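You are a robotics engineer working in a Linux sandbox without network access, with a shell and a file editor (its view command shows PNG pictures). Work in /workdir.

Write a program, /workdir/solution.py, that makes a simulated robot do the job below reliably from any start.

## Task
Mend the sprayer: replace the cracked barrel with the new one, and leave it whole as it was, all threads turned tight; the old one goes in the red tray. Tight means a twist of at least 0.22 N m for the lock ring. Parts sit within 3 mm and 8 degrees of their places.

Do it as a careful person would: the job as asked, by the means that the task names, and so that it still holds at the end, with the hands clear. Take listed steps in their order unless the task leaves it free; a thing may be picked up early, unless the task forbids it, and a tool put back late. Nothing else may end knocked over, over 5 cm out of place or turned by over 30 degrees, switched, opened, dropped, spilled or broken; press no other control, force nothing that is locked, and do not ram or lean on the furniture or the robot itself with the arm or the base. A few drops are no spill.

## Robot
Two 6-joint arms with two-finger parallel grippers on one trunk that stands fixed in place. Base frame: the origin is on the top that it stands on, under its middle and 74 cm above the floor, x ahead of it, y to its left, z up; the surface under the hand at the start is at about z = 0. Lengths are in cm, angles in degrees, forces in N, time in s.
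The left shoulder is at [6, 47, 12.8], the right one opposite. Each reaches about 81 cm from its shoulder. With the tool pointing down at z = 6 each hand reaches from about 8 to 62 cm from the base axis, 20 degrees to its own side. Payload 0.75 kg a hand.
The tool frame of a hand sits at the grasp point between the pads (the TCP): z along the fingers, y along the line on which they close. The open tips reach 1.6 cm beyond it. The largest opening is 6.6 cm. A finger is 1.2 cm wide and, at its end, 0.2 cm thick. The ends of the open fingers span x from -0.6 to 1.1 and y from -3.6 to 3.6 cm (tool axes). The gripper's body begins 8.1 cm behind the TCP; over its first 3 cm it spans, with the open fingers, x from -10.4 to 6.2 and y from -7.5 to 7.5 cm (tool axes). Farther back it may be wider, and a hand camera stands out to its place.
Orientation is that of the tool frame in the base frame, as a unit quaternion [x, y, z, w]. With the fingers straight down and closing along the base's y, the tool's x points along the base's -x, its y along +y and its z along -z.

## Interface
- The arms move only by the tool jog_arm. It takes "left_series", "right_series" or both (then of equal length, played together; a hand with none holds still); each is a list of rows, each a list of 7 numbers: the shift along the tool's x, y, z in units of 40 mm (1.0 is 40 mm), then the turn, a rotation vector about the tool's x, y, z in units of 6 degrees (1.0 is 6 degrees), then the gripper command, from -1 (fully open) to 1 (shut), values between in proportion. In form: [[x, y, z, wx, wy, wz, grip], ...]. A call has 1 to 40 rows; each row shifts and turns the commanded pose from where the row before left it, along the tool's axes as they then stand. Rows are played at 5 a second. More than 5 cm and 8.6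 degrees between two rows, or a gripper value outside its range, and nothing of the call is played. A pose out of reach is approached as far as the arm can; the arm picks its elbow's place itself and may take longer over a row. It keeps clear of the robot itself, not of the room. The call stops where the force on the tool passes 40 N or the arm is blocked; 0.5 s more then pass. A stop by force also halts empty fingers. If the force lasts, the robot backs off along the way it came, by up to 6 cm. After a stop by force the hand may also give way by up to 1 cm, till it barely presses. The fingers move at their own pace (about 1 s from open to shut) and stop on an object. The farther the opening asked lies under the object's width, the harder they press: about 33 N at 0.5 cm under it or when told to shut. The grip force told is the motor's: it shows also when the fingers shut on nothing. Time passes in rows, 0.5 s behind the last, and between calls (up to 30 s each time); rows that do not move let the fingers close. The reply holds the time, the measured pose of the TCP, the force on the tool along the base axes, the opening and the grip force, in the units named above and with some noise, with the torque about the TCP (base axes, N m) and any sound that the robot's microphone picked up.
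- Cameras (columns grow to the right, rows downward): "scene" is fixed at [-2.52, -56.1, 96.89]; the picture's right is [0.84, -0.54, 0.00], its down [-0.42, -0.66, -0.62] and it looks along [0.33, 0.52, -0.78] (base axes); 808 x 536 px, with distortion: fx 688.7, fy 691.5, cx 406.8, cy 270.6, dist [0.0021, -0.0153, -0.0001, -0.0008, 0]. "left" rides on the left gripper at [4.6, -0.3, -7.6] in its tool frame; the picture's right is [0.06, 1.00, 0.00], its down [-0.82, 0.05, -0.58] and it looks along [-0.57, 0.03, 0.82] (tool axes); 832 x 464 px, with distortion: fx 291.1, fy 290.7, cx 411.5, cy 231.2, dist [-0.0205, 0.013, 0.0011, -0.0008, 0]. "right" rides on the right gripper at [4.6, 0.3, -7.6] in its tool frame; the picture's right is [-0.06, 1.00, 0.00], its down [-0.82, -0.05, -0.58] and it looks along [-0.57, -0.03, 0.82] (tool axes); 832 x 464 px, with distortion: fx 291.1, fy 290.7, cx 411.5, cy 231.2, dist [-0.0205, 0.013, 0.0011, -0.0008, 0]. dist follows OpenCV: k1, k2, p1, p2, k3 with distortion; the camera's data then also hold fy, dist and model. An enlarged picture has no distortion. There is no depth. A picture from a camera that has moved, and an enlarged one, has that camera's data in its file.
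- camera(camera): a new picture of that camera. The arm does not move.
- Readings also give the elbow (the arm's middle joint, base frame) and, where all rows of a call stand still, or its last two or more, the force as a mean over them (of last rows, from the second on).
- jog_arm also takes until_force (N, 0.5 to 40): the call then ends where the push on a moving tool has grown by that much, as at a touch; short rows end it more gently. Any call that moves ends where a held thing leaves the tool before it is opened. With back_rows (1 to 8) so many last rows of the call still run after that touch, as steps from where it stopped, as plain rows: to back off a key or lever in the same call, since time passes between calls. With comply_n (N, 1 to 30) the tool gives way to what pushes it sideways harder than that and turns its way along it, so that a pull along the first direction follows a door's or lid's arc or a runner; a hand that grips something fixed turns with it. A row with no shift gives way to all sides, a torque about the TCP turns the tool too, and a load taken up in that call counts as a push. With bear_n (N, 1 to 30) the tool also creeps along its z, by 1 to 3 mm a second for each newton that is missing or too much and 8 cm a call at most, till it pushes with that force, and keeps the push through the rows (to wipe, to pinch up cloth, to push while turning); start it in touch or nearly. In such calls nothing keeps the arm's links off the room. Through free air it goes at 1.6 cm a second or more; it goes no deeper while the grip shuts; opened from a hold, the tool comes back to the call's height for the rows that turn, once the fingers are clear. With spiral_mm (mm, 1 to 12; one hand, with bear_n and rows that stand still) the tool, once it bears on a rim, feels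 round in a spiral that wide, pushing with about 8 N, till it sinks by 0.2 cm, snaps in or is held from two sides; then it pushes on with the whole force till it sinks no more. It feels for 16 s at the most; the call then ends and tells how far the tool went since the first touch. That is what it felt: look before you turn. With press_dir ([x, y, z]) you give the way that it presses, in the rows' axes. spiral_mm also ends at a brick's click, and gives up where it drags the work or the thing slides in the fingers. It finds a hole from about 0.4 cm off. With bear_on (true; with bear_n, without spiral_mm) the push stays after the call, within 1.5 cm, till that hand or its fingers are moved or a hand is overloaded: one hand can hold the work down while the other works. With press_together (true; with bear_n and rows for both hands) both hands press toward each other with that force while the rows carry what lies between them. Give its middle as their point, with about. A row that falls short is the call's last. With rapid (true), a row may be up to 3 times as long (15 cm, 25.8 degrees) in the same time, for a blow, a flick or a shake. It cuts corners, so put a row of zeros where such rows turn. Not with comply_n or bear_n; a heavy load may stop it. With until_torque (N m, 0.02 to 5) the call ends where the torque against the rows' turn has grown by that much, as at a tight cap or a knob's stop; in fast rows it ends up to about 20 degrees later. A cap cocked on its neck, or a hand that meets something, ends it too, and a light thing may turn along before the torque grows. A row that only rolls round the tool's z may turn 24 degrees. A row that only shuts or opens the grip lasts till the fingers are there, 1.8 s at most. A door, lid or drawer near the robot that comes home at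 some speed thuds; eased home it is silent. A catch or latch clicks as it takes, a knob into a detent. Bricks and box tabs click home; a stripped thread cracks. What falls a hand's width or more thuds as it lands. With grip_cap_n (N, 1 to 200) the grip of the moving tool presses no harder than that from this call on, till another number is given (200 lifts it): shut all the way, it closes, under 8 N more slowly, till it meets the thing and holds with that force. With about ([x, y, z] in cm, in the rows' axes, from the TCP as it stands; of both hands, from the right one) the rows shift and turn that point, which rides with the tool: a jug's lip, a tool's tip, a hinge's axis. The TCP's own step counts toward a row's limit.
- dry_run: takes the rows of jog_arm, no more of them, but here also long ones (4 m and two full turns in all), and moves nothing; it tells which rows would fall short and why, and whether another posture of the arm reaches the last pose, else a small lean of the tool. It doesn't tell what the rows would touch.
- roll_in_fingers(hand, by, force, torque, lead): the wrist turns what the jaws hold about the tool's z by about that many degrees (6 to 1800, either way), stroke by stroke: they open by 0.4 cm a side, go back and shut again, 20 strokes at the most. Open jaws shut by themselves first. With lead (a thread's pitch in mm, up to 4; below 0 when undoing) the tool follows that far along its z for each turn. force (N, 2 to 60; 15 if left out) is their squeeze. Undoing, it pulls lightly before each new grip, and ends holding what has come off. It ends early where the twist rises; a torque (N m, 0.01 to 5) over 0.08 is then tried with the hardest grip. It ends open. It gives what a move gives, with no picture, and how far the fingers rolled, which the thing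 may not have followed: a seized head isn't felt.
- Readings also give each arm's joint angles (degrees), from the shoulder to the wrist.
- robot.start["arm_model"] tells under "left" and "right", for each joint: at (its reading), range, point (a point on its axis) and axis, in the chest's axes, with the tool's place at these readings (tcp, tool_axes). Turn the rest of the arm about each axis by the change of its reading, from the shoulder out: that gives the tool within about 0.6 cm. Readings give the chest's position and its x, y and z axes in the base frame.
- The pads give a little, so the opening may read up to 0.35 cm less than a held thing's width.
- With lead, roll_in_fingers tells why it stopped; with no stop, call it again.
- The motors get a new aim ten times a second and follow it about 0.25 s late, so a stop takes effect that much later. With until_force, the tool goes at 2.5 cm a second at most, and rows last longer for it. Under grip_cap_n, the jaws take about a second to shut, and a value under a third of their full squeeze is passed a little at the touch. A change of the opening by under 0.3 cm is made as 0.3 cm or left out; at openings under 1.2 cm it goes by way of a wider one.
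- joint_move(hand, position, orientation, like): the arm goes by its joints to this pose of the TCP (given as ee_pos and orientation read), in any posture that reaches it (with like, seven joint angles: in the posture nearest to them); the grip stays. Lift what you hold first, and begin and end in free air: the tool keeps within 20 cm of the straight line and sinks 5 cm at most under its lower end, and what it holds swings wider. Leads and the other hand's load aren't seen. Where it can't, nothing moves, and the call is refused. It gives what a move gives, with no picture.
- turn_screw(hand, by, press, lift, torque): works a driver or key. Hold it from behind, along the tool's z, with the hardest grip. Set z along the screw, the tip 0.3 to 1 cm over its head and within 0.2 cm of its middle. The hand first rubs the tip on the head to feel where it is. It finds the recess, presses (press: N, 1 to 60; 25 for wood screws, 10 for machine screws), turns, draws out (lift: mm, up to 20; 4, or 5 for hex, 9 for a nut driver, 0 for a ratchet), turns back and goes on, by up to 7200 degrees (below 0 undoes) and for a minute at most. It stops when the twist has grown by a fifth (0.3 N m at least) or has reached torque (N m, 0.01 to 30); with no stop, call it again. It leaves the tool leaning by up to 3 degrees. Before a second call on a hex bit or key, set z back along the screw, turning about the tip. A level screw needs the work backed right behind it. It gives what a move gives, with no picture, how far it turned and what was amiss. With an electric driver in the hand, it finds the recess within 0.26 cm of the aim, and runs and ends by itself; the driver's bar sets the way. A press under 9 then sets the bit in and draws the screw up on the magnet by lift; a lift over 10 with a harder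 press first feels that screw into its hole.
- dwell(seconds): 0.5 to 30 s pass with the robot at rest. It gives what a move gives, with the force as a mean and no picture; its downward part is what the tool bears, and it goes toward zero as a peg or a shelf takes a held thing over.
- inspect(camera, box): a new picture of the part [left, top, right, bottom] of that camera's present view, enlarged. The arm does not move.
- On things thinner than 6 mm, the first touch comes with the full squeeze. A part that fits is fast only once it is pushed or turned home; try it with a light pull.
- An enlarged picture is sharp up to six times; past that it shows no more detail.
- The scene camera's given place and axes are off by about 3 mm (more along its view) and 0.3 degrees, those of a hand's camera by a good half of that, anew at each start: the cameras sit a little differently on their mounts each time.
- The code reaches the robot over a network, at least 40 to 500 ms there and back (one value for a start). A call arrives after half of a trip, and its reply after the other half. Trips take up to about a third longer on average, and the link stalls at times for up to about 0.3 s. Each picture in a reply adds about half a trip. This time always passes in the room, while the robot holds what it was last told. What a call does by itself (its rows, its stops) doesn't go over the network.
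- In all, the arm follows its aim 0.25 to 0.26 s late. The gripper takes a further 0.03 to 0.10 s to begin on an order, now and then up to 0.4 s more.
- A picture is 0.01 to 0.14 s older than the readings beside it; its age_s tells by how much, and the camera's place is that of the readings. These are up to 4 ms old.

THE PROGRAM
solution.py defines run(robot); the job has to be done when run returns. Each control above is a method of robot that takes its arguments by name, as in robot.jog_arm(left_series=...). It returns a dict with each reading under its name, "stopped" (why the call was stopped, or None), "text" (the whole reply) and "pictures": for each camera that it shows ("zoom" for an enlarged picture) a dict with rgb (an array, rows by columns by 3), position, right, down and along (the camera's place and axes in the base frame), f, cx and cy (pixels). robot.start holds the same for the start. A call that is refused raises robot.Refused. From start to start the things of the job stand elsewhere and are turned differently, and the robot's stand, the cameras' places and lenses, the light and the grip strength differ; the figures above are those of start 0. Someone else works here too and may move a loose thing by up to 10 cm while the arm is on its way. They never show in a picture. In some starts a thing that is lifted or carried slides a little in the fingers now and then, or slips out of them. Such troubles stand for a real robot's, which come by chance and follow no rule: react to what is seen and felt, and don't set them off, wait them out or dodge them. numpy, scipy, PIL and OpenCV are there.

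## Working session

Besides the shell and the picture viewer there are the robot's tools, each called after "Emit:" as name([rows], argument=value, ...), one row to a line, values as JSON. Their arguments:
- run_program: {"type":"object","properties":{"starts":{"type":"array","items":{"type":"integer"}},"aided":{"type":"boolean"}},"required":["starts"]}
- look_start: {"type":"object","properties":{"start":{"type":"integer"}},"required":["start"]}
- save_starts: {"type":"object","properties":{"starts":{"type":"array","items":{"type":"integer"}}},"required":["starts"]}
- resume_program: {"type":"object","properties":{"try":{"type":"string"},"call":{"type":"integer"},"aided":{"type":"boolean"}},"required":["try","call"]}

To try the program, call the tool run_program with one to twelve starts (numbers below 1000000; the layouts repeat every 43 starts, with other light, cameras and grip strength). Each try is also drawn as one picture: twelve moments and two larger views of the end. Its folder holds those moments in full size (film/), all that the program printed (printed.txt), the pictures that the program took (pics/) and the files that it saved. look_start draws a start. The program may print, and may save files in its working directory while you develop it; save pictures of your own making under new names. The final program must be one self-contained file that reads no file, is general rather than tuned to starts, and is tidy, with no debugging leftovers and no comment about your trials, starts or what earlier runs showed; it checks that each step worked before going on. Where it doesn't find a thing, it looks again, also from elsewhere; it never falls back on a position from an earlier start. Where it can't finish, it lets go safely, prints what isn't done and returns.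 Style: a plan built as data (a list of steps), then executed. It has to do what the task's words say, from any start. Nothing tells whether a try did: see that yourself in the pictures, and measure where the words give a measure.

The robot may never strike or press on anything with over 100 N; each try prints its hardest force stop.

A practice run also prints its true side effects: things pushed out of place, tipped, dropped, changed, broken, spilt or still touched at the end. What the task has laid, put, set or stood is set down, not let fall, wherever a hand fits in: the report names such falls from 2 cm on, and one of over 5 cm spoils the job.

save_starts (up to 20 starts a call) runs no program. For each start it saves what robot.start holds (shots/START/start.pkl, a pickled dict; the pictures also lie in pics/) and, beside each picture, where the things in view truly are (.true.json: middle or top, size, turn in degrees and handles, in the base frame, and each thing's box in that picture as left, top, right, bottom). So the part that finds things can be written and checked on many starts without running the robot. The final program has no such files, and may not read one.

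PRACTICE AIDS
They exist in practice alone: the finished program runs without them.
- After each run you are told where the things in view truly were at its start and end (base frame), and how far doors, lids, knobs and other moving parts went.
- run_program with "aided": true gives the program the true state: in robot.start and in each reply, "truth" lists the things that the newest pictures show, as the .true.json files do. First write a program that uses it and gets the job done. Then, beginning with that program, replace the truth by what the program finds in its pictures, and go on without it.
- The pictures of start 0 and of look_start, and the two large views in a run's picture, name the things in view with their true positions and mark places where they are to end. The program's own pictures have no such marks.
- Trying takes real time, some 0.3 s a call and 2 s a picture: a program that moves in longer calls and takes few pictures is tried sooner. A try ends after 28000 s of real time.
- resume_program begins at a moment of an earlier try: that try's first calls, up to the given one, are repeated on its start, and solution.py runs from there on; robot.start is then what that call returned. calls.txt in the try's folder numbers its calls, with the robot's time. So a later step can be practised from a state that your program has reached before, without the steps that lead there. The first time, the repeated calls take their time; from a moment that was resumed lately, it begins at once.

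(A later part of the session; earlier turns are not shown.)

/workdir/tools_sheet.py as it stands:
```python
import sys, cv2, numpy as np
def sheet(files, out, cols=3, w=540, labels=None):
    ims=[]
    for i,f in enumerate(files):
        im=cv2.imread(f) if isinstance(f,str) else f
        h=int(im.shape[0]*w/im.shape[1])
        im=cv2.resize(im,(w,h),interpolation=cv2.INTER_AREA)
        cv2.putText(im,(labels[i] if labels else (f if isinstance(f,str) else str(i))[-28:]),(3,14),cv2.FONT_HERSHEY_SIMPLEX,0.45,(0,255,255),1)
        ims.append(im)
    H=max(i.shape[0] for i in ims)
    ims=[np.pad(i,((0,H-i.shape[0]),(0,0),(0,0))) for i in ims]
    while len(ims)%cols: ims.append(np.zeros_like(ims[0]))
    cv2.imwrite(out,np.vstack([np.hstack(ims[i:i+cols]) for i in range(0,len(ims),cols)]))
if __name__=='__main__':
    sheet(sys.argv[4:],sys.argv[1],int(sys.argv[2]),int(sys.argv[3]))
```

View /workdir/tmp/a.png

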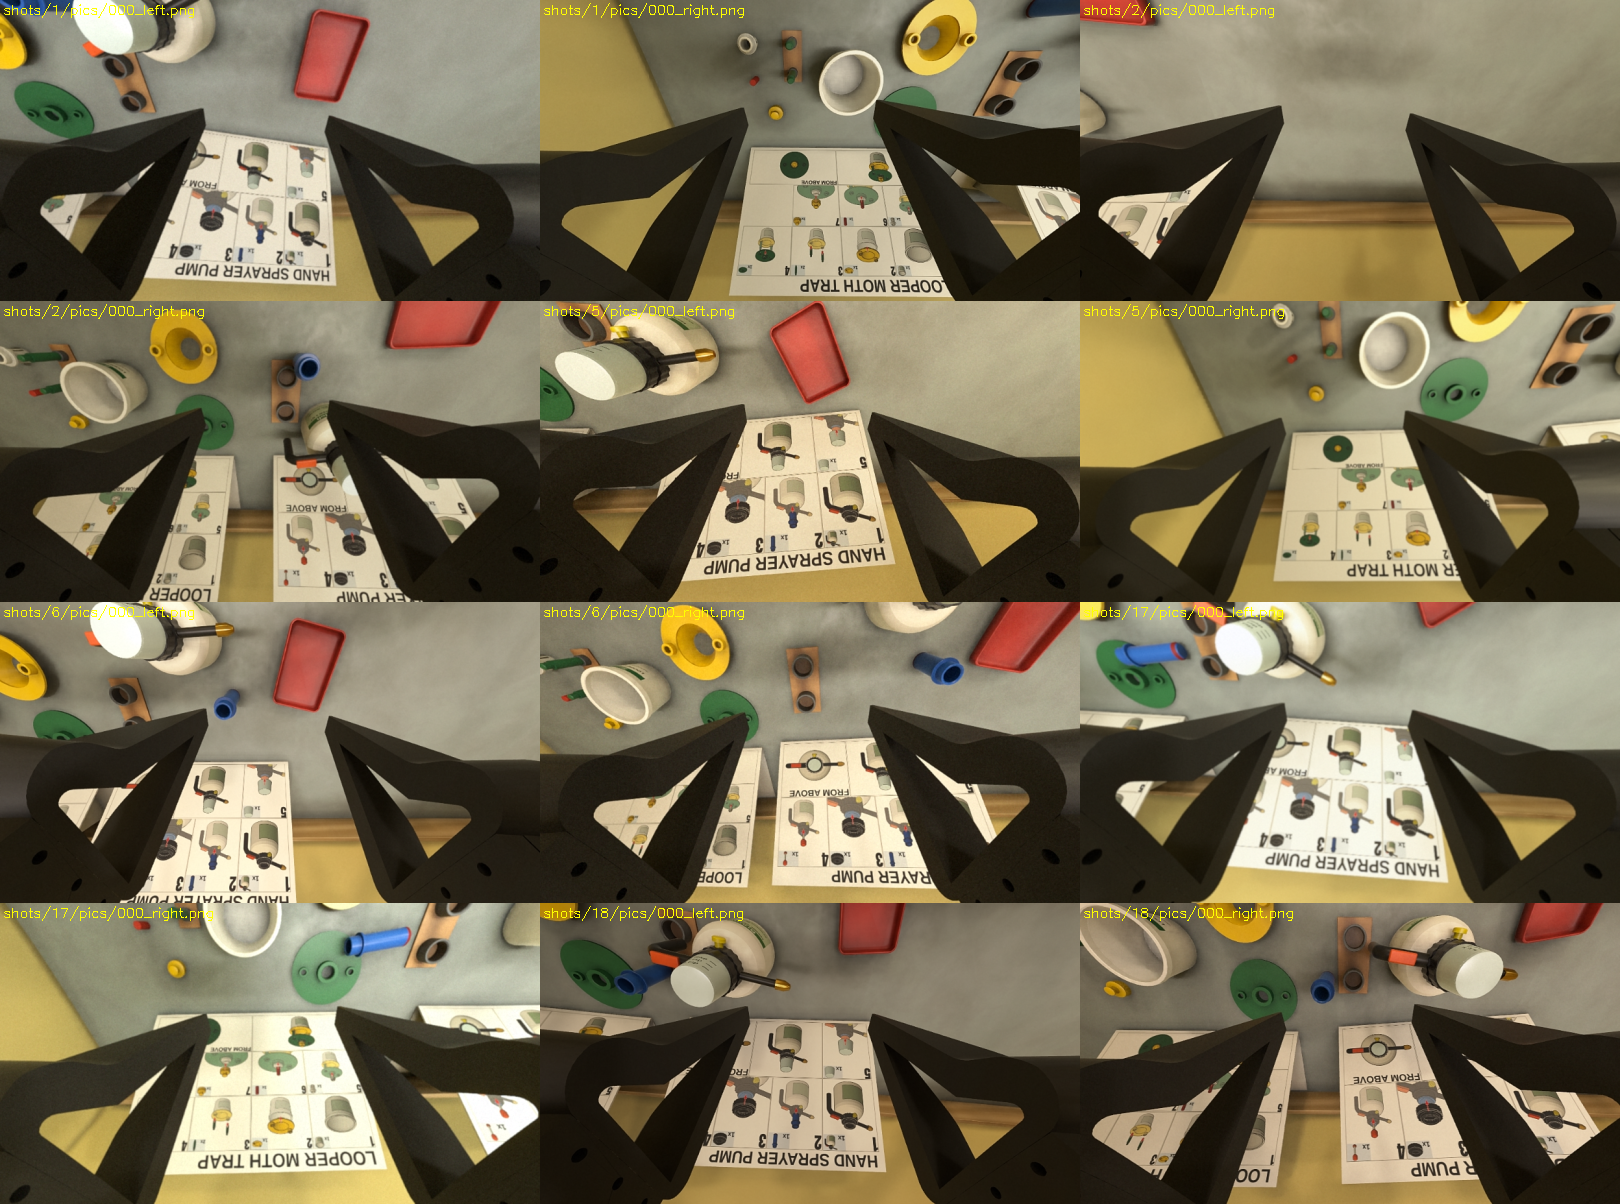

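```bash
cd /workdir; mkdir -p dev; cat > solution.py <<'EOF'
import numpy as np, os, sys, time
from scipy.spatial.transform import Rotation as Ro
def run(robot):
    print(os.getcwd(), sys.path, os.listdir('.'))
    print([a for a in dir(robot) if not a.startswith('_')])
    def show(tag, r, h='left'):
        R=Ro.from_quat(r[h+'_orientation'])
        e=(R*Ro.from_quat([0,1,0,0]).inv()).as_rotvec(degrees=True)
        print(tag, r['time'], r[h+'_ee_pos'], np.round(e,2), r[h+'_contact_force'], r[h+'_moment'], r[h+'_grip_width'], r[h+'_joint angles'], r['stopped'], list(r['pictures']))
    show('start', robot.start)
    Z=[0,0,0,0,0,0,-1]
    r=robot.jog_arm(left_series=[Z]*3); print(r['text']); show('zero', r)
    for i in range(2): show('zero', robot.jog_arm(left_series=[Z]*3))
    show('y+8', robot.jog_arm(left_series=[[0,.5,0,0,0,0,-1]]*4))
    show('zero', robot.jog_arm(left_series=[Z]*3))
    show('zero', robot.jog_arm(left_series=[Z]*3))
    show('y-8', robot.jog_arm(left_series=[[0,-.5,0,0,0,0,-1]]*4))
    show('zero', robot.jog_arm(left_series=[Z]*3))
    for i in range(6): show('y+.2', robot.jog_arm(left_series=[[0,.05,0,0,0,0,-1]]))
    for i in range(6): show('y-.2', robot.jog_arm(left_series=[[0,-.05,0,0,0,0,-1]]))
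    for i in range(6): show('z+.2', robot.jog_arm(left_series=[[0,0,.05,0,0,0,-1]]))
    for i in range(6): show('z-.2', robot.jog_arm(left_series=[[0,0,-.05,0,0,0,-1]]))
    r=robot.dwell(seconds=2); show('dwell', r)
    r=robot.dry_run(left_series=[[0,-5,0,0,0,0,-1],[0,-5,0,0,0,0,-1],[0,-5,0,0,0,0,-1]]); print(r)
    r=robot.joint_move(hand='left',position=[30,25,30],orientation=[0,1,0,0]); print(r['text']); show('jm', r)
    show('zero', robot.jog_arm(left_series=[Z]*3))
    r=robot.camera(camera='left'); print(r.keys(), r['text'])
    r=robot.inspect(camera='left',box=[300,100,500,220]); print(r.keys(), r['text'])
EOF
```

```text
(no output)
```

Emit:
run_program(starts=[0])

```text
start 0: the program ran to its end; ended at 51 s after 38 calls; force stops 0; side effects: none; picture: runs/003_start0/film.png
truly, at the start (base frame, cm): hand sprayer middle [31.4, 7.7, 7.9], turned -76.0 degrees; barrel middle [23.5, -10.9, 5.3], turned 38.0 degrees; dosing cup middle [31.4, 7.8, 18.5], turned -76.0 degrees; lock ring middle [31.4, 7.8, 15.9], turned -76.0 degrees; scrap top [37.3, 30.0, 0.4], turned -123.0 degrees; trap bucket middle [34.4, -40.0, 4.3], turned -90.0 degrees; lure basket middle [28.9, -57.5, 2.2], turned -90.0 degrees; red tray middle [37.3, 30.0, 1.2], turned -123.0 degrees; trap funnel middle [27.9, -25.0, 2.2], turned -90.0 degrees; leaflet middle [61.5, -40.0, 13.3], turned -90.0 degrees; trap roof middle [43.4, -25.0, 0.9], turned -90.0 degrees; leaflet middle [60.1, 5.3, 13.3], turned -91.0 degrees
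truly, at the end (base frame, cm): hand sprayer middle [31.4, 7.7, 7.9], turned -76.0 degrees; barrel middle [23.5, -10.9, 5.3], turned 38.0 degrees; dosing cup middle [31.4, 7.8, 18.5], turned -76.0 degrees; lock ring middle [31.4, 7.8, 15.9], turned -76.0 degrees; scrap top [37.3, 30.0, 0.4], turned -123.0 degrees; trap bucket middle [34.4, -40.0, 4.3], turned -90.0 degrees; red tray middle [37.3, 30.0, 1.2], turned -123.0 degrees; lure basket middle [28.9, -57.5, 2.2], turned -90.0 degrees; trap funnel middle [27.9, -25.0, 2.2], turned -90.0 degrees; leaflet middle [61.5, -40.0, 13.3], turned -90.0 degrees; leaflet middle [60.1, 5.3, 13.3], turned -91.0 degrees; trap roof middle [43.4, -25.0, 0.9], turned -90.0 degrees
 -2.5] [-0.2, -0.17, -0.03] 6.59 [49.1, 0.4, 0.0, 73.6, 0.0, 107.2, 49.0] None []
z-.2 37.8 [28.6, 20.94, 31.16] [1.15 0.92 0.  ] [-2.8, 3.4, -7.4] [-0.21, -0.18, -0.01] 6.59 [49.1, 0.4, 0.0, 73.4, 0.0, 107.6, 49.0] None []
z-.2 39.0 [28.55, 21.0, 31.45] [1.03 0.8  0.  ] [-5.1, 5.3, -7.8] [-0.18, -0.18, -0.04] 6.59 [49.1, 0.4, 0.0, 72.8, 0.0, 108.1, 49.0] None []
z-.2 40.3 [28.55, 21.0, 31.72] [0.92 0.69 0.  ] [-6.3, 6.0, -8.7] [-0.2, -0.14, -0.02] 6.59 [49.1, 0.4, 0.0, 72.3, 0.0, 108.4, 49.0] None []
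z-.2 41.4 [28.52, 21.05, 31.93] [0.8  0.57 0.  ] [-4.6, 5.7, -8.6] [-0.23, -0.14, 0.03] 6.59 [49.1, 0.4, 0.0, 71.9, 0.0, 108.8, 49.0] None []
z-.2 42.6 [28.47, 21.09, 32.25] [0.69 0.46 0.  ] [-6.7, 6.8, -8.7] [-0.19, -0.15, -0.03] 6.59 [49.1, 0.4, 0.0, 71.2, 0.0, 109.3, 49.0] None []
dwell 45.7 [28.48, 21.07, 32.3] [0.69 0.46 0.  ] [-5.3, 6.0, -7.7] [-0.2, -0.17, -0.03] 6.59 [49.1, 0.4, 0.0, 71.1, 0.0, 109.3, 49.0] None []
{'stopped': None, 'text': 'left hand would fall short: row 1, 2, 3 (row 1: joint 5 at its end (1 is at the shoulder); short by 6.6 cm and 0.0 degrees; no clear posture reaches the last pose from here)', 'left hand would fall short': 'row 1, 2, 3 (row 1: joint 5 at its end (1 is at the shoulder); short by 6.6 cm and 0.0 degrees; no clear posture reaches the last pose from here)', 'pictures': {}}
time: 47.6
left_ee_pos: [30.18, 24.7, 29.33]
left_orientation: [0.0, 1.0, 0.008, -0.009]
left_contact_force: [8.2, -7.6, 6.9]
left_moment: [0.14, 0.22, 0.03]
left_grip_width: 6.59
left_gripper_force: 0.1
left_joint angles: [42.7, -3.7, 0.0, 81.8, 0.0, 103.2, 42.6]
left_elbow: [8.9, 44.31, 43.11]
right_ee_pos: [30.1, -47.04, 32.53]
right_orientation: [0.0, 1.0, 0.0, -0.005]
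right_contact_force: [0.1, 0.2, -0.3]
right_moment: [-0.05, -0.02, 0.02]
right_grip_width: 6.59
right_gripper_force: 0.0
right_joint angles: [-0.1, -19.1, 0.0, 90.9, 0.0, 108.8, -0.2]
right_elbow: [1.8, -46.99, 43.1]
chest position: [-0.01, -0.01, 12.82]
chest axes: [[1.0, 0.0, 0.0], [0.0, 1.0, 0.0], [0.0, 0.0, 1.0]]
jm 47.6 [30.18, 24.7, 29.33] [0.92 1.03 0.  ] [8.2, -7.6, 6.9] [0.14, 0.22, 0.03] 6.59 [42.7, -3.7, 0.0, 81.8, 0.0, 103.2, 42.6] None []
zero 49.3 [30.16, 24.72, 29.29] [0.92 1.03 0.  ] [8.0, -7.6, 6.7] [0.12, 0.18, 0.01] 6.59 [42.7, -3.8, 0.0, 82.0, 0.0, 103.2, 42.6] None []
dict_keys(['stopped', 'text', 'taken', 'pictures']) taken
dict_keys(['stopped', 'text', '3.80 times; it has an f, cx and cy of its own', 'pictures']) 3.80 times; it has an f, cx and cy of its own
```

```bash
cd /workdir; d=$(ls -d runs/* | tail -1); cat $d/printed.txt | cut -c1-420; ls $d/pics | wc -l
```

```text
['Refused', 'start']
start 0.0 [28.55, 20.92, 32.32] [ 0.69  0.46 -0.11] [-0.7, 0.0, 0.2] [0.0, 0.03, 0.0] 6.59 [49.2, 0.7, 0.0, 70.7, 0.0, 109.4, 49.0] None ['scene', 'right', 'left']
time: 1.4
left_ee_pos: [28.55, 20.9, 32.32]
left_orientation: [0.001, 1.0, 0.005, -0.004]
left_contact_force: [3.0, -1.8, 3.7]
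left_mean force: [2.02, -2.89, 3.71]
left_moment: [0.26, 0.09, 0.03]
left_grip_width: 6.59
left_gripper_force: 0.1
left_joint angles: [49.2, 0.7, 0.0, 70.7, 0.0, 109.4, 49.0]
left_elbow: [10.1, 42.21, 42.68]
right_ee_pos: [30.09, -47.04, 32.55]
right_orientation: [-0.001, 1.0, -0.001, -0.005]
right_contact_force: [-0.1, 0.7, 0.7]
right_mean force: [-0.2, 0.41, 0.22]
right_moment: [-0.12, 0.08, -0.05]
right_grip_width: 6.59
right_gripper_force: 0.2
right_joint angles: [0.0, -19.1, 0.0, 90.9, -0.1, 108.9, -0.2]
right_elbow: [1.8, -46.99, 43.1]
left joints allow a turn about the tool's z of: [220.0, -120.0]
chest position: [-0.01, -0.01, 12.82]
chest axes: [[1.0, 0.0, 0.0], [0.0, 1.0, 0.0], [0.0, 0.0, 1.0]]
zero 1.4 [28.55, 20.9, 32.32] [ 0.57  0.46 -0.11] [3.0, -1.8, 3.7] [0.26, 0.09, 0.03] 6.59 [49.2, 0.7, 0.0, 70.7, 0.0, 109.4, 49.0] None []
zero 3.0 [28.55, 20.9, 32.31] [ 0.57  0.46 -0.11] [1.8, -3.2, 3.3] [0.22, 0.09, 0.03] 6.59 [49.2, 0.7, 0.0, 70.7, 0.0, 109.3, 49.0] None []
zero 4.7 [28.55, 20.9, 32.3] [ 0.57  0.46 -0.11] [2.0, -2.1, 2.1] [0.17, 0.05, 0.04] 6.59 [49.2, 0.7, 0.0, 70.7, 0.0, 109.3, 49.0] None []
y+8 6.5 [28.71, 28.75, 32.31] [0.46 0.8  0.  ] [7.6, -6.3, 8.4] [0.21, 0.15, 0.03] 6.59 [38.7, -9.7, 0.0, 82.5, 0.1, 108.2, 38.7] None []
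zero 8.1 [28.7, 28.77, 32.3] [0.57 0.8  0.  ] [5.7, -5.0, 5.0] [-0.08, 0.01, -0.04] 6.59 [38.7, -9.7, 0.0, 82.5, 0.1, 108.2, 38.7] None []
zero 9.7 [28.69, 28.78, 32.29] [0.57 0.8  0.  ] [5.8, -4.3, 5.3] [-0.1, 0.02, -0.02] 6.59 [38.7, -9.8, 0.0, 82.6, 0.1, 108.2, 38.7] None []
y-8 11.5 [28.4, 21.12, 32.23] [ 0.69  0.57 -0.11] [-6.0, 8.5, -8.1] [-0.2, -0.14, 0.0] 6.59 [49.1, 0.2, 0.0, 71.6, 0.0, 109.2, 49.0] None []
zero 13.1 [28.47, 21.05, 32.29] [ 0.57  0.46 -0.11] [-7.2, 6.9, -8.6] [-0.27, -0.12, -0.06] 6.59 [49.1, 0.4, 0.0, 71.1, 0.0, 109.3, 49.0] None []
y+.2 14.3 [28.46, 21.06, 32.3] [ 0.57  0.46 -0.11] [-2.6, 2.6, -3.8] [-0.22, -0.19, 0.0] 6.59 [49.1, 0.4, 0.0, 71.1, 0.0, 109.4, 49.0] None []
y+.2 15.5 [28.55, 21.13, 32.33] [ 0.69  0.46 -0.11] [5.2, -6.4, 7.1] [0.06, 0.09, -0.02] 6.59 [48.9, 0.4, 0.0, 71.1, 0.0, 109.4, 48.8] None []
y+.2 16.7 [28.6, 21.24, 32.19] [ 0.92  0.69 -0.11] [6.6, -7.6, 8.0] [0.15, 0.17, -0.01] 6.59 [48.7, 0.4, 0.0, 71.4, 0.0, 109.4, 48.6] None []
y+.2 17.9 [28.68, 21.46, 32.08] [ 1.03  0.92 -0.11] [8.1, -9.5, 8.6] [0.12, 0.15, -0.03] 6.59 [48.4, 0.3, 0.0, 71.7, 0.0, 109.4, 48.3] None []
y+.2 19.1 [28.67, 21.57, 32.1] [ 1.03  0.8  -0.11] [8.9, -9.6, 8.2] [0.1, 0.16, -0.02] 6.59 [48.3, 0.1, 0.0, 71.9, 0.0, 109.3, 48.1] None []
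y+.2 20.4 [28.65, 21.9, 32.07] [ 1.03  0.92 -0.11] [5.7, -8.4, 6.7] [0.09, 0.14, 0.03] 6.59 [48.0, -0.4, 0.0, 72.6, 0.0, 109.2, 47.8] None []
y-.2 21.6 [28.65, 21.91, 32.08] [ 1.03  0.92 -0.11] [0.7, -1.0, -0.6] [-0.02, 0.0, 0.01] 6.59 [48.0, -0.4, 0.0, 72.6, 0.0, 109.2, 47.8] None []
y-.2 22.9 [28.57, 21.82, 32.09] [1.03 0.8  0.  ] [-3.8, 4.3, -7.1] [-0.16, -0.12, -0.03] 6.59 [48.2, -0.5, 0.0, 72.6, 0.0, 109.2, 48.1] None []
y-.2 24.3 [28.57, 21.69, 32.34] [ 0.69  0.46 -0.11] [-5.2, 6.2, -7.5] [-0.17, -0.11, -0.08] 6.59 [48.3, -0.5, 0.0, 72.1, 0.0, 109.3, 48.2] None []
y-.2 25.6 [28.48, 21.53, 32.28] [0.69 0.57 0.  ] [-6.8, 7.2, -8.2] [-0.17, -0.1, -0.04] 6.59 [48.6, -0.3, 0.0, 71.9, 0.0, 109.3, 48.5] None []
y-.2 26.8 [28.55, 21.33, 32.27] [0.69 0.57 0.  ] [-6.6, 7.6, -9.3] [-0.18, -0.12, -0.05] 6.59 [48.7, 0.1, 0.0, 71.6, 0.0, 109.3, 48.7] None []
y-.2 28.0 [28.51, 21.09, 32.27] [0.69 0.46 0.  ] [-7.0, 7.8, -8.6] [-0.19, -0.15, -0.02] 6.59 [49.0, 0.4, 0.0, 71.2, 0.0, 109.3, 49.0] None []
z+.2 29.2 [28.53, 21.06, 32.3] [0.57 0.46 0.  ] [-1.6, 1.9, 0.2] [0.21, 0.17, -0.02] 6.59 [49.1, 0.4, 0.0, 71.1, 0.0, 109.3, 49.0] None []
z+.2 30.4 [28.58, 20.97, 32.18] [0.46 0.34 0.  ] [3.9, -3.2, 6.3] [0.15, 0.16, -0.01] 6.59 [49.1, 0.4, 0.0, 71.3, 0.0, 108.9, 49.0] None []
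z+.2 31.7 [28.62, 20.93, 31.82] [0.57 0.46 0.  ] [5.6, -5.3, 7.5] [0.18, 0.16, -0.03] 6.59 [49.1, 0.4, 0.0, 72.0, 0.0, 108.4, 49.0] None []
z+.2 32.8 [28.65, 20.89, 31.6] [0.57 0.46 0.  ] [4.5, -5.4, 6.3] [0.12, 0.18, 0.02] 6.59 [49.1, 0.4, 0.0, 72.5, 0.0, 107.9, 49.0] None []
z+.2 34.0 [28.68, 20.87, 31.35] [0.69 0.57 0.  ] [6.6, -6.5, 8.2] [0.18, 0.19, -0.03] 6.59 [49.1, 0.4, 0.0, 73.0, 0.0, 107.5, 49.0] None []
z+.2 35.3 [28.69, 20.86, 31.07] [0.92 0.69 0.  ] [5.8, -7.0, 7.5] [0.21, 0.19, 0.01] 6.59 [49.1, 0.4, 0.0, 73.6, 0.0, 107.1, 49.0] None []
z-.2 36.5 [28.66, 20.88, 31.06] [0.92 0.69 0.  ] [-0.3, 0.5, -2.5] [-0.2, -0.17, -0.03] 6.59 [49.1, 0.4, 0.0, 73.6, 0.0, 107.2, 49.0] None []
z-.2 37.8 [28.6, 20.94, 31.16] [1.15 0.92 0.  ] [-2.8, 3.4, -7.4] [-0.21, -0.18, -0.01] 6.59 [49.1, 0.4, 0.0, 73.4, 0.0, 107.6, 49.0] None []
z-.2 39.0 [28.55, 21.0, 31.45] [1.03 0.8  0.  ] [-5.1, 5.3, -7.8] [-0.18, -0.18, -0.04] 6.59 [49.1, 0.4, 0.0, 72.8, 0.0, 108.1, 49.0] None []
z-.2 40.3 [28.55, 21.0, 31.72] [0.92 0.69 0.  ] [-6.3, 6.0, -8.7] [-0.2, -0.14, -0.02] 6.59 [49.1, 0.4, 0.0, 72.3, 0.0, 108.4, 49.0] None []
z-.2 41.4 [28.52, 21.05, 31.93] [0.8  0.57 0.  ] [-4.6, 5.7, -8.6] [-0.23, -0.14, 0.03] 6.59 [49.1, 0.4, 0.0, 71.9, 0.0, 108.8, 49.0] None []
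z-.2 42.6 [28.47, 21.09, 32.25] [0.69 0.46 0.  ] [-6.7, 6.8, -8.7] [-0.19, -0.15, -0.03] 6.59 [49.1, 0.4, 0.0, 71.2, 0.0, 109.3, 49.0] None []
dwell 45.7 [28.48, 21.07, 32.3] [0.69 0.46 0.  ] [-5.3, 6.0, -7.7] [-0.2, -0.17, -0.03] 6.59 [49.1, 0.4, 0.0, 71.1, 0.0, 109.3, 49.0] None []
{'stopped': None, 'text': 'left hand would fall short: row 1, 2, 3 (row 1: joint 5 at its end (1 is at the shoulder); short by 6.6 cm and 0.0 degrees; no clear posture reaches the last pose from here)', 'left hand would fall short': 'row 1, 2, 3 (row 1: joint 5 at its end (1 is at the shoulder); short by 6.6 cm and 0.0 degrees; no clear posture reaches the last pose from here)', 'pictures': {}}
time: 47.6
left_ee_pos: [30.18, 24.7, 29.33]
left_orientation: [0.0, 1.0, 0.008, -0.009]
left_contact_force: [8.2, -7.6, 6.9]
left_moment: [0.14, 0.22, 0.03]
left_grip_width: 6.59
left_gripper_force: 0.1
left_joint angles: [42.7, -3.7, 0.0, 81.8, 0.0, 103.2, 42.6]
left_elbow: [8.9, 44.31, 43.11]
right_ee_pos: [30.1, -47.04, 32.53]
right_orientation: [0.0, 1.0, 0.0, -0.005]
right_contact_force: [0.1, 0.2, -0.3]
right_moment: [-0.05, -0.02, 0.02]
right_grip_width: 6.59
right_gripper_force: 0.0
right_joint angles: [-0.1, -19.1, 0.0, 90.9, 0.0, 108.8, -0.2]
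right_elbow: [1.8, -46.99, 43.1]
chest position: [-0.01, -0.01, 12.82]
chest axes: [[1.0, 0.0, 0.0], [0.0, 1.0, 0.0], [0.0, 0.0, 1.0]]
jm 47.6 [30.18, 24.7, 29.33] [0.92 1.03 0.  ] [8.2, -7.6, 6.9] [0.14, 0.22, 0.03] 6.59 [42.7, -3.7, 0.0, 81.8, 0.0, 103.2, 42.6] None []
zero 49.3 [30.16, 24.72, 29.29] [0.92 1.03 0.  ] [8.0, -7.6, 6.7] [0.12, 0.18, 0.01] 6.59 [42.7, -3.8, 0.0, 82.0, 0.0, 103.2, 42.6] None []
dict_keys(['stopped', 'text', 'taken', 'pictures']) taken
dict_keys(['stopped', 'text', '3.80 times; it has an f, cx and cy of its own', 'pictures']) 3.80 times; it has an f, cx and cy of its own
10
```

```bash
cd /workdir; cat > dev/kin.py <<'EOF'
import numpy as np
from scipy.spatial.transform import Rotation as Ro
def rot(v): return Ro.from_rotvec(np.asarray(v,float),degrees=True).as_matrix()
def rotvec(R): return Ro.from_matrix(R).as_rotvec(degrees=True)
DOWN=np.diag([-1.,1.,-1.])
def ori(heading,pitch=90.,roll=0.):
    """fingers toward `heading`, `pitch` below level; camera underneath / behind"""
    return rot([0,0,heading])@rot([0,pitch-90,0])@DOWN@rot([0,0,roll])
UP,FORE,HAND,BEND=30.59,30.0,19.98,11.25
def fk(side,q):
    s=1 if side=='right' else -1
    sh=np.array([6,-47.*s,12.8])
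    R=rot([0,0,s*q[0]])
    p=sh+R@rot([0,q[1]+BEND,0])@[0,0,UP]
    R=R@rot([0,q[1]+q[3],0])
    p=p+R@[0,0,FORE]
    R=R@rot([0,0,s*q[4]])@rot([0,q[5],0])@rot([0,0,s*q[6]])
    return p+R@[0,0,HAND],R
def ik(side,p,R,flip=False):
    s=1 if side=='right' else -1
    w=np.asarray(p,float)-R[:,2]*HAND-[6,-47.*s,12.8]
    q1=np.degrees(np.arctan2(w[1],w[0])); r=np.hypot(w[0],w[1]); d=np.hypot(r,w[2])
    c=(d*d-UP*UP-FORE*FORE)/(2*UP*FORE)
    if abs(c)>1: return None
    e=np.arccos(c); a=np.arctan2(r,w[2])-np.arctan2(FORE*np.sin(e),UP+FORE*np.cos(e))
    q2=np.degrees(a)-BEND; q4=np.degrees(e)+BEND
    M=(rot([0,0,q1])@rot([0,q2+q4,0])).T@R
    import warnings
    with warnings.catch_warnings():
        warnings.simplefilter('ignore')
        a,b,c=Ro.from_matrix(M).as_euler('ZYZ',degrees=True)
    if (abs(a)>90)!=flip: a,b,c=a+180,-b,c+180
    wrap=lambda x:(x+180)%360-180
    return np.array([s*q1,q2,0,q4,s*wrap(a),b,s*wrap(c)])
EOF
cat > dev/lib0.py <<'EOF'
import numpy as np, pickle
from kin import *
class Rig:
    def __init__(s,robot):
        s.robot=robot; s.log=[]; s.last=robot.start
        s.cmd={h:s.pose(h) for h in('left','right')}
        s.grip={h:(-1. if robot.start[h+'_grip_width']>6.4 else 1.) for h in('left','right')}
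    def pose(s,h): return np.array(s.last[h+'_ee_pos'],float),Ro.from_quat(s.last[h+'_orientation']).as_matrix()
    def take(s,r):
        if 'left_ee_pos' in r: s.last=r
        return r
    def show(s,tag,h='left'):
        r=s.last;p,R=s.pose(h)
        print(tag,h,r['time'],p,np.round(R[:,2],3),'F',r[h+'_contact_force'],'M',r[h+'_moment'],'w',r[h+'_grip_width'],r[h+'_gripper_force'],r[h+'_joint angles'],r['stopped'], [ (k,v) for k,v in r.items() if 'sound' in k or 'heard' in k])
    def rows(s,h,dp,dR,speed=3.,turn=8.,n=None):
        p,R=s.cmd[h]; w=rotvec(dR)
        n=n or int(max(1,np.ceil(np.linalg.norm(dp)/speed),np.ceil(np.linalg.norm(w)/turn)))
        out=[]
        for i in range(n):
            out.append([*(R.T@dp/n/4),*(R.T@w/n/6),s.grip[h]]); R=rot(w/n)@R
        s.cmd[h]=(p+dp,R)
        return [[float(x) for x in r] for r in out]
    def shift(s,h,dp,dR=np.eye(3),speed=3.,turn=8.,n=None,still=0,**kw):
        rows=s.rows(h,np.asarray(dp,float),dR,speed,turn,n)+[[0,0,0,0,0,0,s.grip[h]]]*still
        for i in range(0,len(rows),40):
            r=s.take(s.robot.jog_arm(**{h+'_series':rows[i:i+40]},**kw))
            if r['stopped']: print('STOP',r['stopped']); s.cmd[h]=s.pose(h); break
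        return r
    def goto(s,h,p,R=None,fix=1,**kw):
        for i in range(1+fix):
            p0,R0=s.pose(h)
            r=s.shift(h,np.asarray(p)-p0,np.eye(3) if R is None else R@R0.T,**kw)
        return r
    def jm(s,h,p,R,like=None):
        kw={} if like is None else {'like':[float(x) for x in like]}
        r=s.take(s.robot.joint_move(hand=h,position=[float(x) for x in p],orientation=[float(x) for x in Ro.from_matrix(R).as_quat()],**kw))
        s.cmd[h]=(np.array(p,float),R); return r
    def setgrip(s,h,w,n=1,**kw):
        s.grip[h]=float(np.clip(1-2*w/6.6,-1,1))
        return s.take(s.robot.jog_arm(**{h+'_series':[[0,0,0,0,0,0,s.grip[h]]]*n},**kw))
    def snap(s,cam,tag='',box=None):
        r=s.robot.camera(camera=cam) if box is None else s.robot.inspect(camera=cam,box=[int(b) for b in box])
        pic=r['pictures'][cam if box is None else 'zoom']
        s.log.append(dict(tag=tag,cam=cam,box=box,pic=pic,truth=r.get('truth'),state={k:v for k,v in s.last.items() if k not in('pictures','text','truth')}))
        return pic
    def save(s): pickle.dump(s.log,open('log.pkl','wb'))
EOF
cd dev; python3 - <<'EOF'
from kin import *
import pickle
np.set_printoptions(precision=2,suppress=True,linewidth=150)
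for i in (0,2,6):
    s=pickle.load(open(f'../shots/{i}/start.pkl','rb'))
    for h in('left','right'):
        p,R=fk(h,s[h+'_joint angles']); print(p-s[h+'_ee_pos'],rotvec(R@Ro.from_quat(s[h+'_orientation']).as_matrix().T), ik(h,p,R)-s[h+'_joint angles'])
for z in (3,10,16,20,24,28,30,32,34):
    print(z,[ (r,int(q[5]),int(q[3])) for r in range(30,62,2) if (q:=ik('left',[6+r,47,z],DOWN)) is not None and q[5]<126][-4:])
for ph in (0,15,30):
    for d in (25,30,40,50,60,70):
        print(ph,d,ik('right',[6+d,-47,10],ori(0,ph)),ik('right',[6+d,-47,10],ori(40,ph)))
EOF
cd ..; cat > solution.py <<'EOF'
import sys; sys.path.insert(0,'/workdir/dev')
from lib0 import *
def run(robot):
    g=Rig(robot)
    L=[([28,20,30],0,90),([30,16,28],0,90),([36,20,28],0,90),([36,20,28],-40,90),([36,20,28],40,90),([36,20,28],0,90),([36,20,28],-80,90),([31,10,27],-50,90),([31,10,27],0,90),([31,10,27],50,90),
       ([31,20,27],0,90),([20,25,27],0,90),([20,25,12],-20,90),([22,35,12],-30,90),([38,40,12],-50,90),([38,40,25],-50,90),([28,20,30],0,90),([28,20,30],0,70),([25,15,30],-40,70),([28,20,30],0,90),([22,35,32],0,90)]
    for p,h,ph in L:
        g.goto('left',p,ori(h,ph),still=1); g.show('L'); g.snap('left')
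    for p,h,ph in [([30,-40,28],0,90),([30,-25,25],20,90),([24,-15,22],20,90),([36,-15,22],20,90),([30,-25,25],20,90)]:
        g.goto('right',p,ori(h,ph),still=1); g.show('R','right'); g.snap('right')
    for p,h,ph in [([28,-12,25],60,45),([30,-8,22],60,20),([30,-8,22],80,20),([30,-8,22],40,20)]:
        g.jm('right',p,ori(h,ph),ik('right',p,ori(h,ph))); g.show('R','right'); g.snap('right')
    g.snap('scene')
    g.jm('right',[25,-60,32],DOWN,ik('right',[25,-60,32],DOWN))
    g.snap('scene')
    for box in ([400,40,660,210],[400,170,660,340],[560,200,808,370],[560,360,808,530],[290,170,500,330],[360,290,600,500]): g.snap('scene',box=box)
    g.save()
EOF
```

```text
[-0.01 -0.03 -0.  ] [-0.08  0.07 -0.08] [ 0. -0.  0.  0. -0. -0.  0.]
[ 0.01  0.01 -0.01] [ 0.02  0.03 -0.05] [ 0.  0.  0. -0.  0.  0.  0.]
[ 0.04 -0.06 -0.04] [-0.02  0.13 -0.07] [ 0. -0.  0.  0.  0. -0.  0.]
[-0.01  0.01  0.01] [ 0.    0.12 -0.04] [ 0.  0.  0. -0.  0.  0.  0.]
[ 0.02 -0.05 -0.04] [-0.   -0.05 -0.01] [ 0. -0.  0.  0. -0. -0.  0.]
[ 0.02 -0.03  0.02] [ 0.06  0.   -0.01] [ 0. -0.  0. -0. -0.  0.  0.]
3 [(52, 71, 69), (54, 75, 61), (56, 80, 51), (58, 86, 38)]
10 [(52, 82, 61), (54, 86, 52), (56, 92, 40), (58, 103, 17)]
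16 [(48, 87, 68), (50, 90, 60), (52, 93, 51), (54, 98, 39)]
20 [(48, 94, 60), (50, 98, 51), (52, 103, 40), (54, 112, 18)]
24 [(44, 97, 65), (46, 100, 58), (48, 103, 49), (50, 108, 38)]
28 [(42, 104, 61), (44, 106, 54), (46, 110, 45), (48, 115, 32)]
30 [(40, 106, 62), (42, 109, 55), (44, 111, 47), (46, 116, 36)]
32 [(38, 109, 62), (40, 111, 56), (42, 114, 48), (44, 118, 38)]
34 [(36, 113, 62), (38, 114, 55), (40, 116, 48), (42, 120, 39)]
0 25 [   0.     29.18    0.    180.42    0.   -119.6     0.  ] [ -52.95   16.24    0.    159.99   87.05   90.19 -176.24]
0 30 [  0.    17.44   0.   171.51   0.   -98.94   0.  ] [-41.15  17.52   0.   153.29 -81.27 -88.59   9.09]
0 40 [  0.    17.77   0.   152.29   0.   -80.06   0.  ] [-27.48  23.06   0.   136.27 -68.8  -82.23  19.22]
0 50 [  0.    24.89   0.   131.58   0.   -66.46   0.  ] [-20.31  31.55   0.   115.74 -64.37 -74.48  29.16]
0 60 [  0.    34.84   0.   108.33   0.   -53.18   0.  ] [-16.03  42.91   0.    90.75 -65.06 -66.16  41.  ]
0 70 [  0.    48.11   0.    79.7    0.   -37.81   0.  ] [-13.21  60.01   0.    54.88 -72.53 -57.1   59.91]
15 25 [  0.   -22.56   0.   179.61   0.   -52.05   0.  ] [ -50.53   -2.1     0.    160.17   83.8    76.3  -157.39]
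15 30 [  0.   -10.3    0.   170.44   0.   -55.13   0.  ] [-39.19   2.52   0.   153.17 -86.47 -71.91  25.18]
15 40 [  0.     3.85   0.   151.04   0.   -49.88   0.  ] [-26.2   12.72   0.   135.78 -77.42 -64.89  31.86]
15 50 [  0.    15.82   0.   130.17   0.   -40.99   0.  ] [-19.41  23.95   0.   114.99 -76.43 -58.8   41.37]
15 60 [  0.    28.32   0.   106.68   0.   -29.99   0.  ] [-15.34  37.1    0.    89.68 -81.3  -53.49  55.06]
15 70 [  0.    43.33   0.    77.46   0.   -15.79   0.  ] [ -12.66   55.76    0.     52.85   85.66   50.37 -101.95]
30 25 [  0.   -41.14   0.   171.26   0.   -10.12   0.  ] [ -43.44  -16.41    0.    157.29   74.49   63.23 -135.41]
30 30 [  0.  -24.6   0.  163.4   0.  -18.8   0. ] [ -33.59   -8.82    0.    150.     81.59   57.12 -134.27]
30 40 [  0.    -4.39   0.   144.99   0.   -20.6    0.  ] [ -22.58    5.3     0.    132.24   86.78   50.35 -128.9 ]
30 50 [  0.    10.73   0.   124.18   0.   -14.9    0.  ] [ -16.84   18.94    0.    110.98   83.74   46.83 -118.32]
30 60 [  0.    25.35   0.   100.03   0.    -5.38   0.  ] [ -13.38   33.96    0.     84.64   74.58   46.14 -102.23]
30 70 [ 0.   42.66  0.   68.5   0.    8.84  0.  ] [-11.09  55.91   0.    43.06  58.75  52.02 -77.17]
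```

Emit:
run_program(starts=[0], aided=true)

```text
start 0: the program ran to its end; ended at 140 s after 95 calls; force stops 0; side effects: none; picture: runs/004_start0/film.png
truly, at the start (base frame, cm): hand sprayer middle [31.4, 7.7, 7.9], turned -76.0 degrees; barrel middle [23.5, -10.9, 5.3], turned 38.0 degrees; dosing cup middle [31.4, 7.8, 18.5], turned -76.0 degrees; lock ring middle [31.4, 7.8, 15.9], turned -76.0 degrees; scrap top [37.3, 30.0, 0.4], turned -123.0 degrees; trap bucket middle [34.4, -40.0, 4.3], turned -90.0 degrees; lure basket middle [28.9, -57.5, 2.2], turned -90.0 degrees; red tray middle [37.3, 30.0, 1.2], turned -123.0 degrees; trap funnel middle [27.9, -25.0, 2.2], turned -90.0 degrees; leaflet middle [61.5, -40.0, 13.3], turned -90.0 degrees; trap roof middle [43.4, -25.0, 0.9], turned -90.0 degrees; leaflet middle [60.1, 5.3, 13.3], turned -91.0 degrees
truly, at the end (base frame, cm): hand sprayer middle [31.4, 7.7, 7.9], turned -76.0 degrees; barrel middle [23.5, -10.9, 5.3], turned 38.0 degrees; dosing cup middle [31.4, 7.8, 18.5], turned -76.0 degrees; lock ring middle [31.4, 7.8, 15.9], turned -76.0 degrees; scrap top [37.3, 30.0, 0.4], turned -123.0 degrees; lure basket middle [28.9, -57.5, 2.2], turned -90.0 degrees; trap bucket middle [34.4, -40.0, 4.3], turned -90.0 degrees; red tray middle [37.3, 30.0, 1.2], turned -123.0 degrees
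] M [-0.13, -0.18, 0.06] w 6.59 0.0 [12.1, -2.1, 0.0, 113.7, 0.3, 68.3, -38.1] None []
L left 71.3 [38.03 40.13 25.04] [-0.002  0.001 -1.   ] F [2.4, 0.6, -3.2] M [-0.08, -0.12, -0.03] w 6.59 0.1 [12.2, -5.9, 0.0, 92.5, -0.1, 93.4, -38.0] None []
L left 76.2 [28.16 19.64 29.85] [-0.     0.004 -1.   ] F [7.4, -10.5, 6.6] M [0.24, 0.1, 0.06] w 6.59 0.0 [51.1, 0.3, 0.0, 76.0, -0.1, 103.8, 51.1] None []
L left 80.2 [28.   20.02 29.91] [ 0.345 -0.003 -0.939] F [5.1, -9.2, 6.4] M [0.13, 0.26, 0.04] w 6.59 0.1 [60.7, -8.7, 0.0, 88.5, -17.4, 89.8, 59.5] None []
L left 84.8 [24.85 15.11 30.1 ] [ 0.266 -0.22  -0.939] F [-3.6, 8.7, -5.6] M [0.11, 0.14, 0.0] w 6.59 0.1 [63.7, -9.1, 0.0, 88.6, -8.1, 82.0, 23.4] None []
L left 89.3 [28.03 19.92 30.06] [-0.004 -0.006 -1.   ] F [-4.1, 4.7, -6.1] M [-0.16, -0.23, 0.0] w 6.59 0.1 [50.7, -0.4, 0.0, 76.5, 0.4, 103.9, 51.0] None []
L left 93.8 [22.05 35.15 31.97] [-0.     0.004 -1.   ] F [4.0, -3.2, 4.6] M [-0.21, -0.17, -0.04] w 6.59 0.0 [36.6, -27.1, 0.0, 98.2, -0.1, 109.1, 36.7] None []
R right 97.9 [ 30.1  -39.9   27.85] [-0.002 -0.002 -1.   ] F [7.3, 2.3, 4.8] M [-0.01, 0.34, 0.03] w 6.59 0.0 [16.5, -19.6, 0.0, 100.5, -0.1, 99.2, 16.4] None []
R right 102.3 [ 30.   -25.06  25.01] [ 0.004 -0.001 -1.   ] F [-6.2, -5.6, -2.5] M [-0.15, 0.29, 0.01] w 6.59 0.0 [42.5, -6.5, 0.0, 93.2, -0.2, 93.1, 22.7] None []
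R right 106.8 [ 24.05 -14.87  22.02] [ 0.008  0.003 -1.   ] F [-4.9, -7.6, -4.0] M [0.2, -0.07, -0.03] w 6.59 0.1 [60.8, 1.5, 0.0, 89.7, -0.3, 88.4, 40.8] None []
R right 110.9 [ 36.   -14.99  22.03] [-0.002  0.002 -1.   ] F [-7.1, -7.4, -4.5] M [0.14, -0.3, -0.01] w 6.59 0.1 [46.8, 15.9, 0.0, 70.3, 0.2, 93.9, 26.8] None []
R right 115.2 [ 29.94 -25.16  25.05] [ 0.001 -0.006 -1.   ] F [7.3, 6.6, 4.8] M [-0.07, 0.26, 0.05] w 6.59 0.2 [42.5, -6.5, 0.0, 93.2, -0.2, 93.5, 22.3] None []
R right 118.2 [ 28.13 -12.02  23.99] [ 0.338  0.593 -0.731] F [5.9, 7.9, 3.0] M [-0.33, 0.08, 0.04] w 6.59 0.2 [56.5, -14.7, 0.0, 113.8, 4.2, 38.1, -5.9] None []
R right 121.3 [30.   -8.09 21.66] [ 0.47   0.809 -0.353] F [-1.4, 0.7, 3.9] M [-0.21, 0.16, -0.11] w 6.59 0.0 [57.3, -9.6, 0.0, 128.9, -15.0, -8.9, 14.0] None []
R right 124.5 [29.86 -8.2  21.24] [ 0.165  0.92  -0.356] F [-6.5, -4.0, 0.1] M [-0.06, 0.01, -0.35] w 6.59 0.1 [44.8, -5.7, 0.0, 125.4, -82.5, -32.7, 67.7] None []
R right 129.6 [30.13 -7.9  20.94] [ 0.719  0.597 -0.357] F [1.9, 8.7, -2.6] M [-0.04, -0.28, -0.21] w 6.59 0.2 [70.3, -5.6, 0.0, 125.9, 78.4, -29.0, -65.4] None []
```

```bash
cd /workdir; cat > dev/cam.py <<'EOF'
import numpy as np, cv2
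from kin import *
class Cam:
    def __init__(s,pic,R=None,t=None):
        s.pic=pic
        s.R=np.array([pic['right'],pic['down'],pic['along']],float).T if R is None else R
        u,_,v=np.linalg.svd(s.R); s.R=u@v
        s.t=np.array(pic['position'],float) if t is None else t
        s.K=np.array([[pic['f'],0,pic['cx']],[0,pic.get('fy',pic['f']),pic['cy']],[0,0,1.]])
        s.d=np.array(pic.get('dist',np.zeros(5)),float)
    def proj(s,P):
        X=(np.atleast_2d(P)-s.t)@s.R
        x=X[:,:2]/X[:,2:]
        k1,k2,p1,p2,_=s.d; r2=(x**2).sum(1,keepdims=True)
        xd=x*(1+k1*r2+k2*r2**2)+np.c_[2*p1*x[:,0]*x[:,1]+p2*(r2[:,0]+2*x[:,0]**2),p1*(r2[:,0]+2*x[:,1]**2)+2*p2*x[:,0]*x[:,1]]
        return xd*[s.K[0,0],s.K[1,1]]+s.K[:2,2]
    def norm(s,uv): return cv2.undistortPoints(np.asarray(uv,float).reshape(-1,1,2),s.K,s.d).reshape(-1,2)
    def ray(s,uv):
        x=s.norm(uv); d=np.c_[x,np.ones(len(x))]@s.R.T
        return d/np.linalg.norm(d,axis=1,keepdims=True)
    def at_z(s,uv,z):
        d=s.ray(uv); return s.t+d*((z-s.t[2])/d[:,2:])
EOF
python3 - <<'EOF'
import sys,pickle; sys.path.insert(0,'dev')
from tools_sheet import sheet
L=pickle.load(open('runs/004_start0/log.pkl','rb'))
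idx=[1,3,7,8,9,12,14,17,23,26,27,28]
sheet([L[i]['pic']['rgb'][:,:,::-1].copy() for i in idx],'tmp/a.png',3,540,[str(i) for i in idx])
print(len(L), L[5]['truth'][:2])
EOF
```

```text
38 [{'name': 'hand sprayer', 'centre': [31.4, 7.7, 7.9], 'size': [19.7, 10.6, 15.8], 'yaw': -76.0, 'tilt': 0, 'foot_top_z': [0.0, 15.8]}, {'name': 'barrel', 'centre': [23.5, -10.9, 5.3], 'size': [3.9, 3.9, 10.6], 'yaw': 38.0, 'tilt': 0, 'foot_top_z': [0.0, 10.6]}]
```

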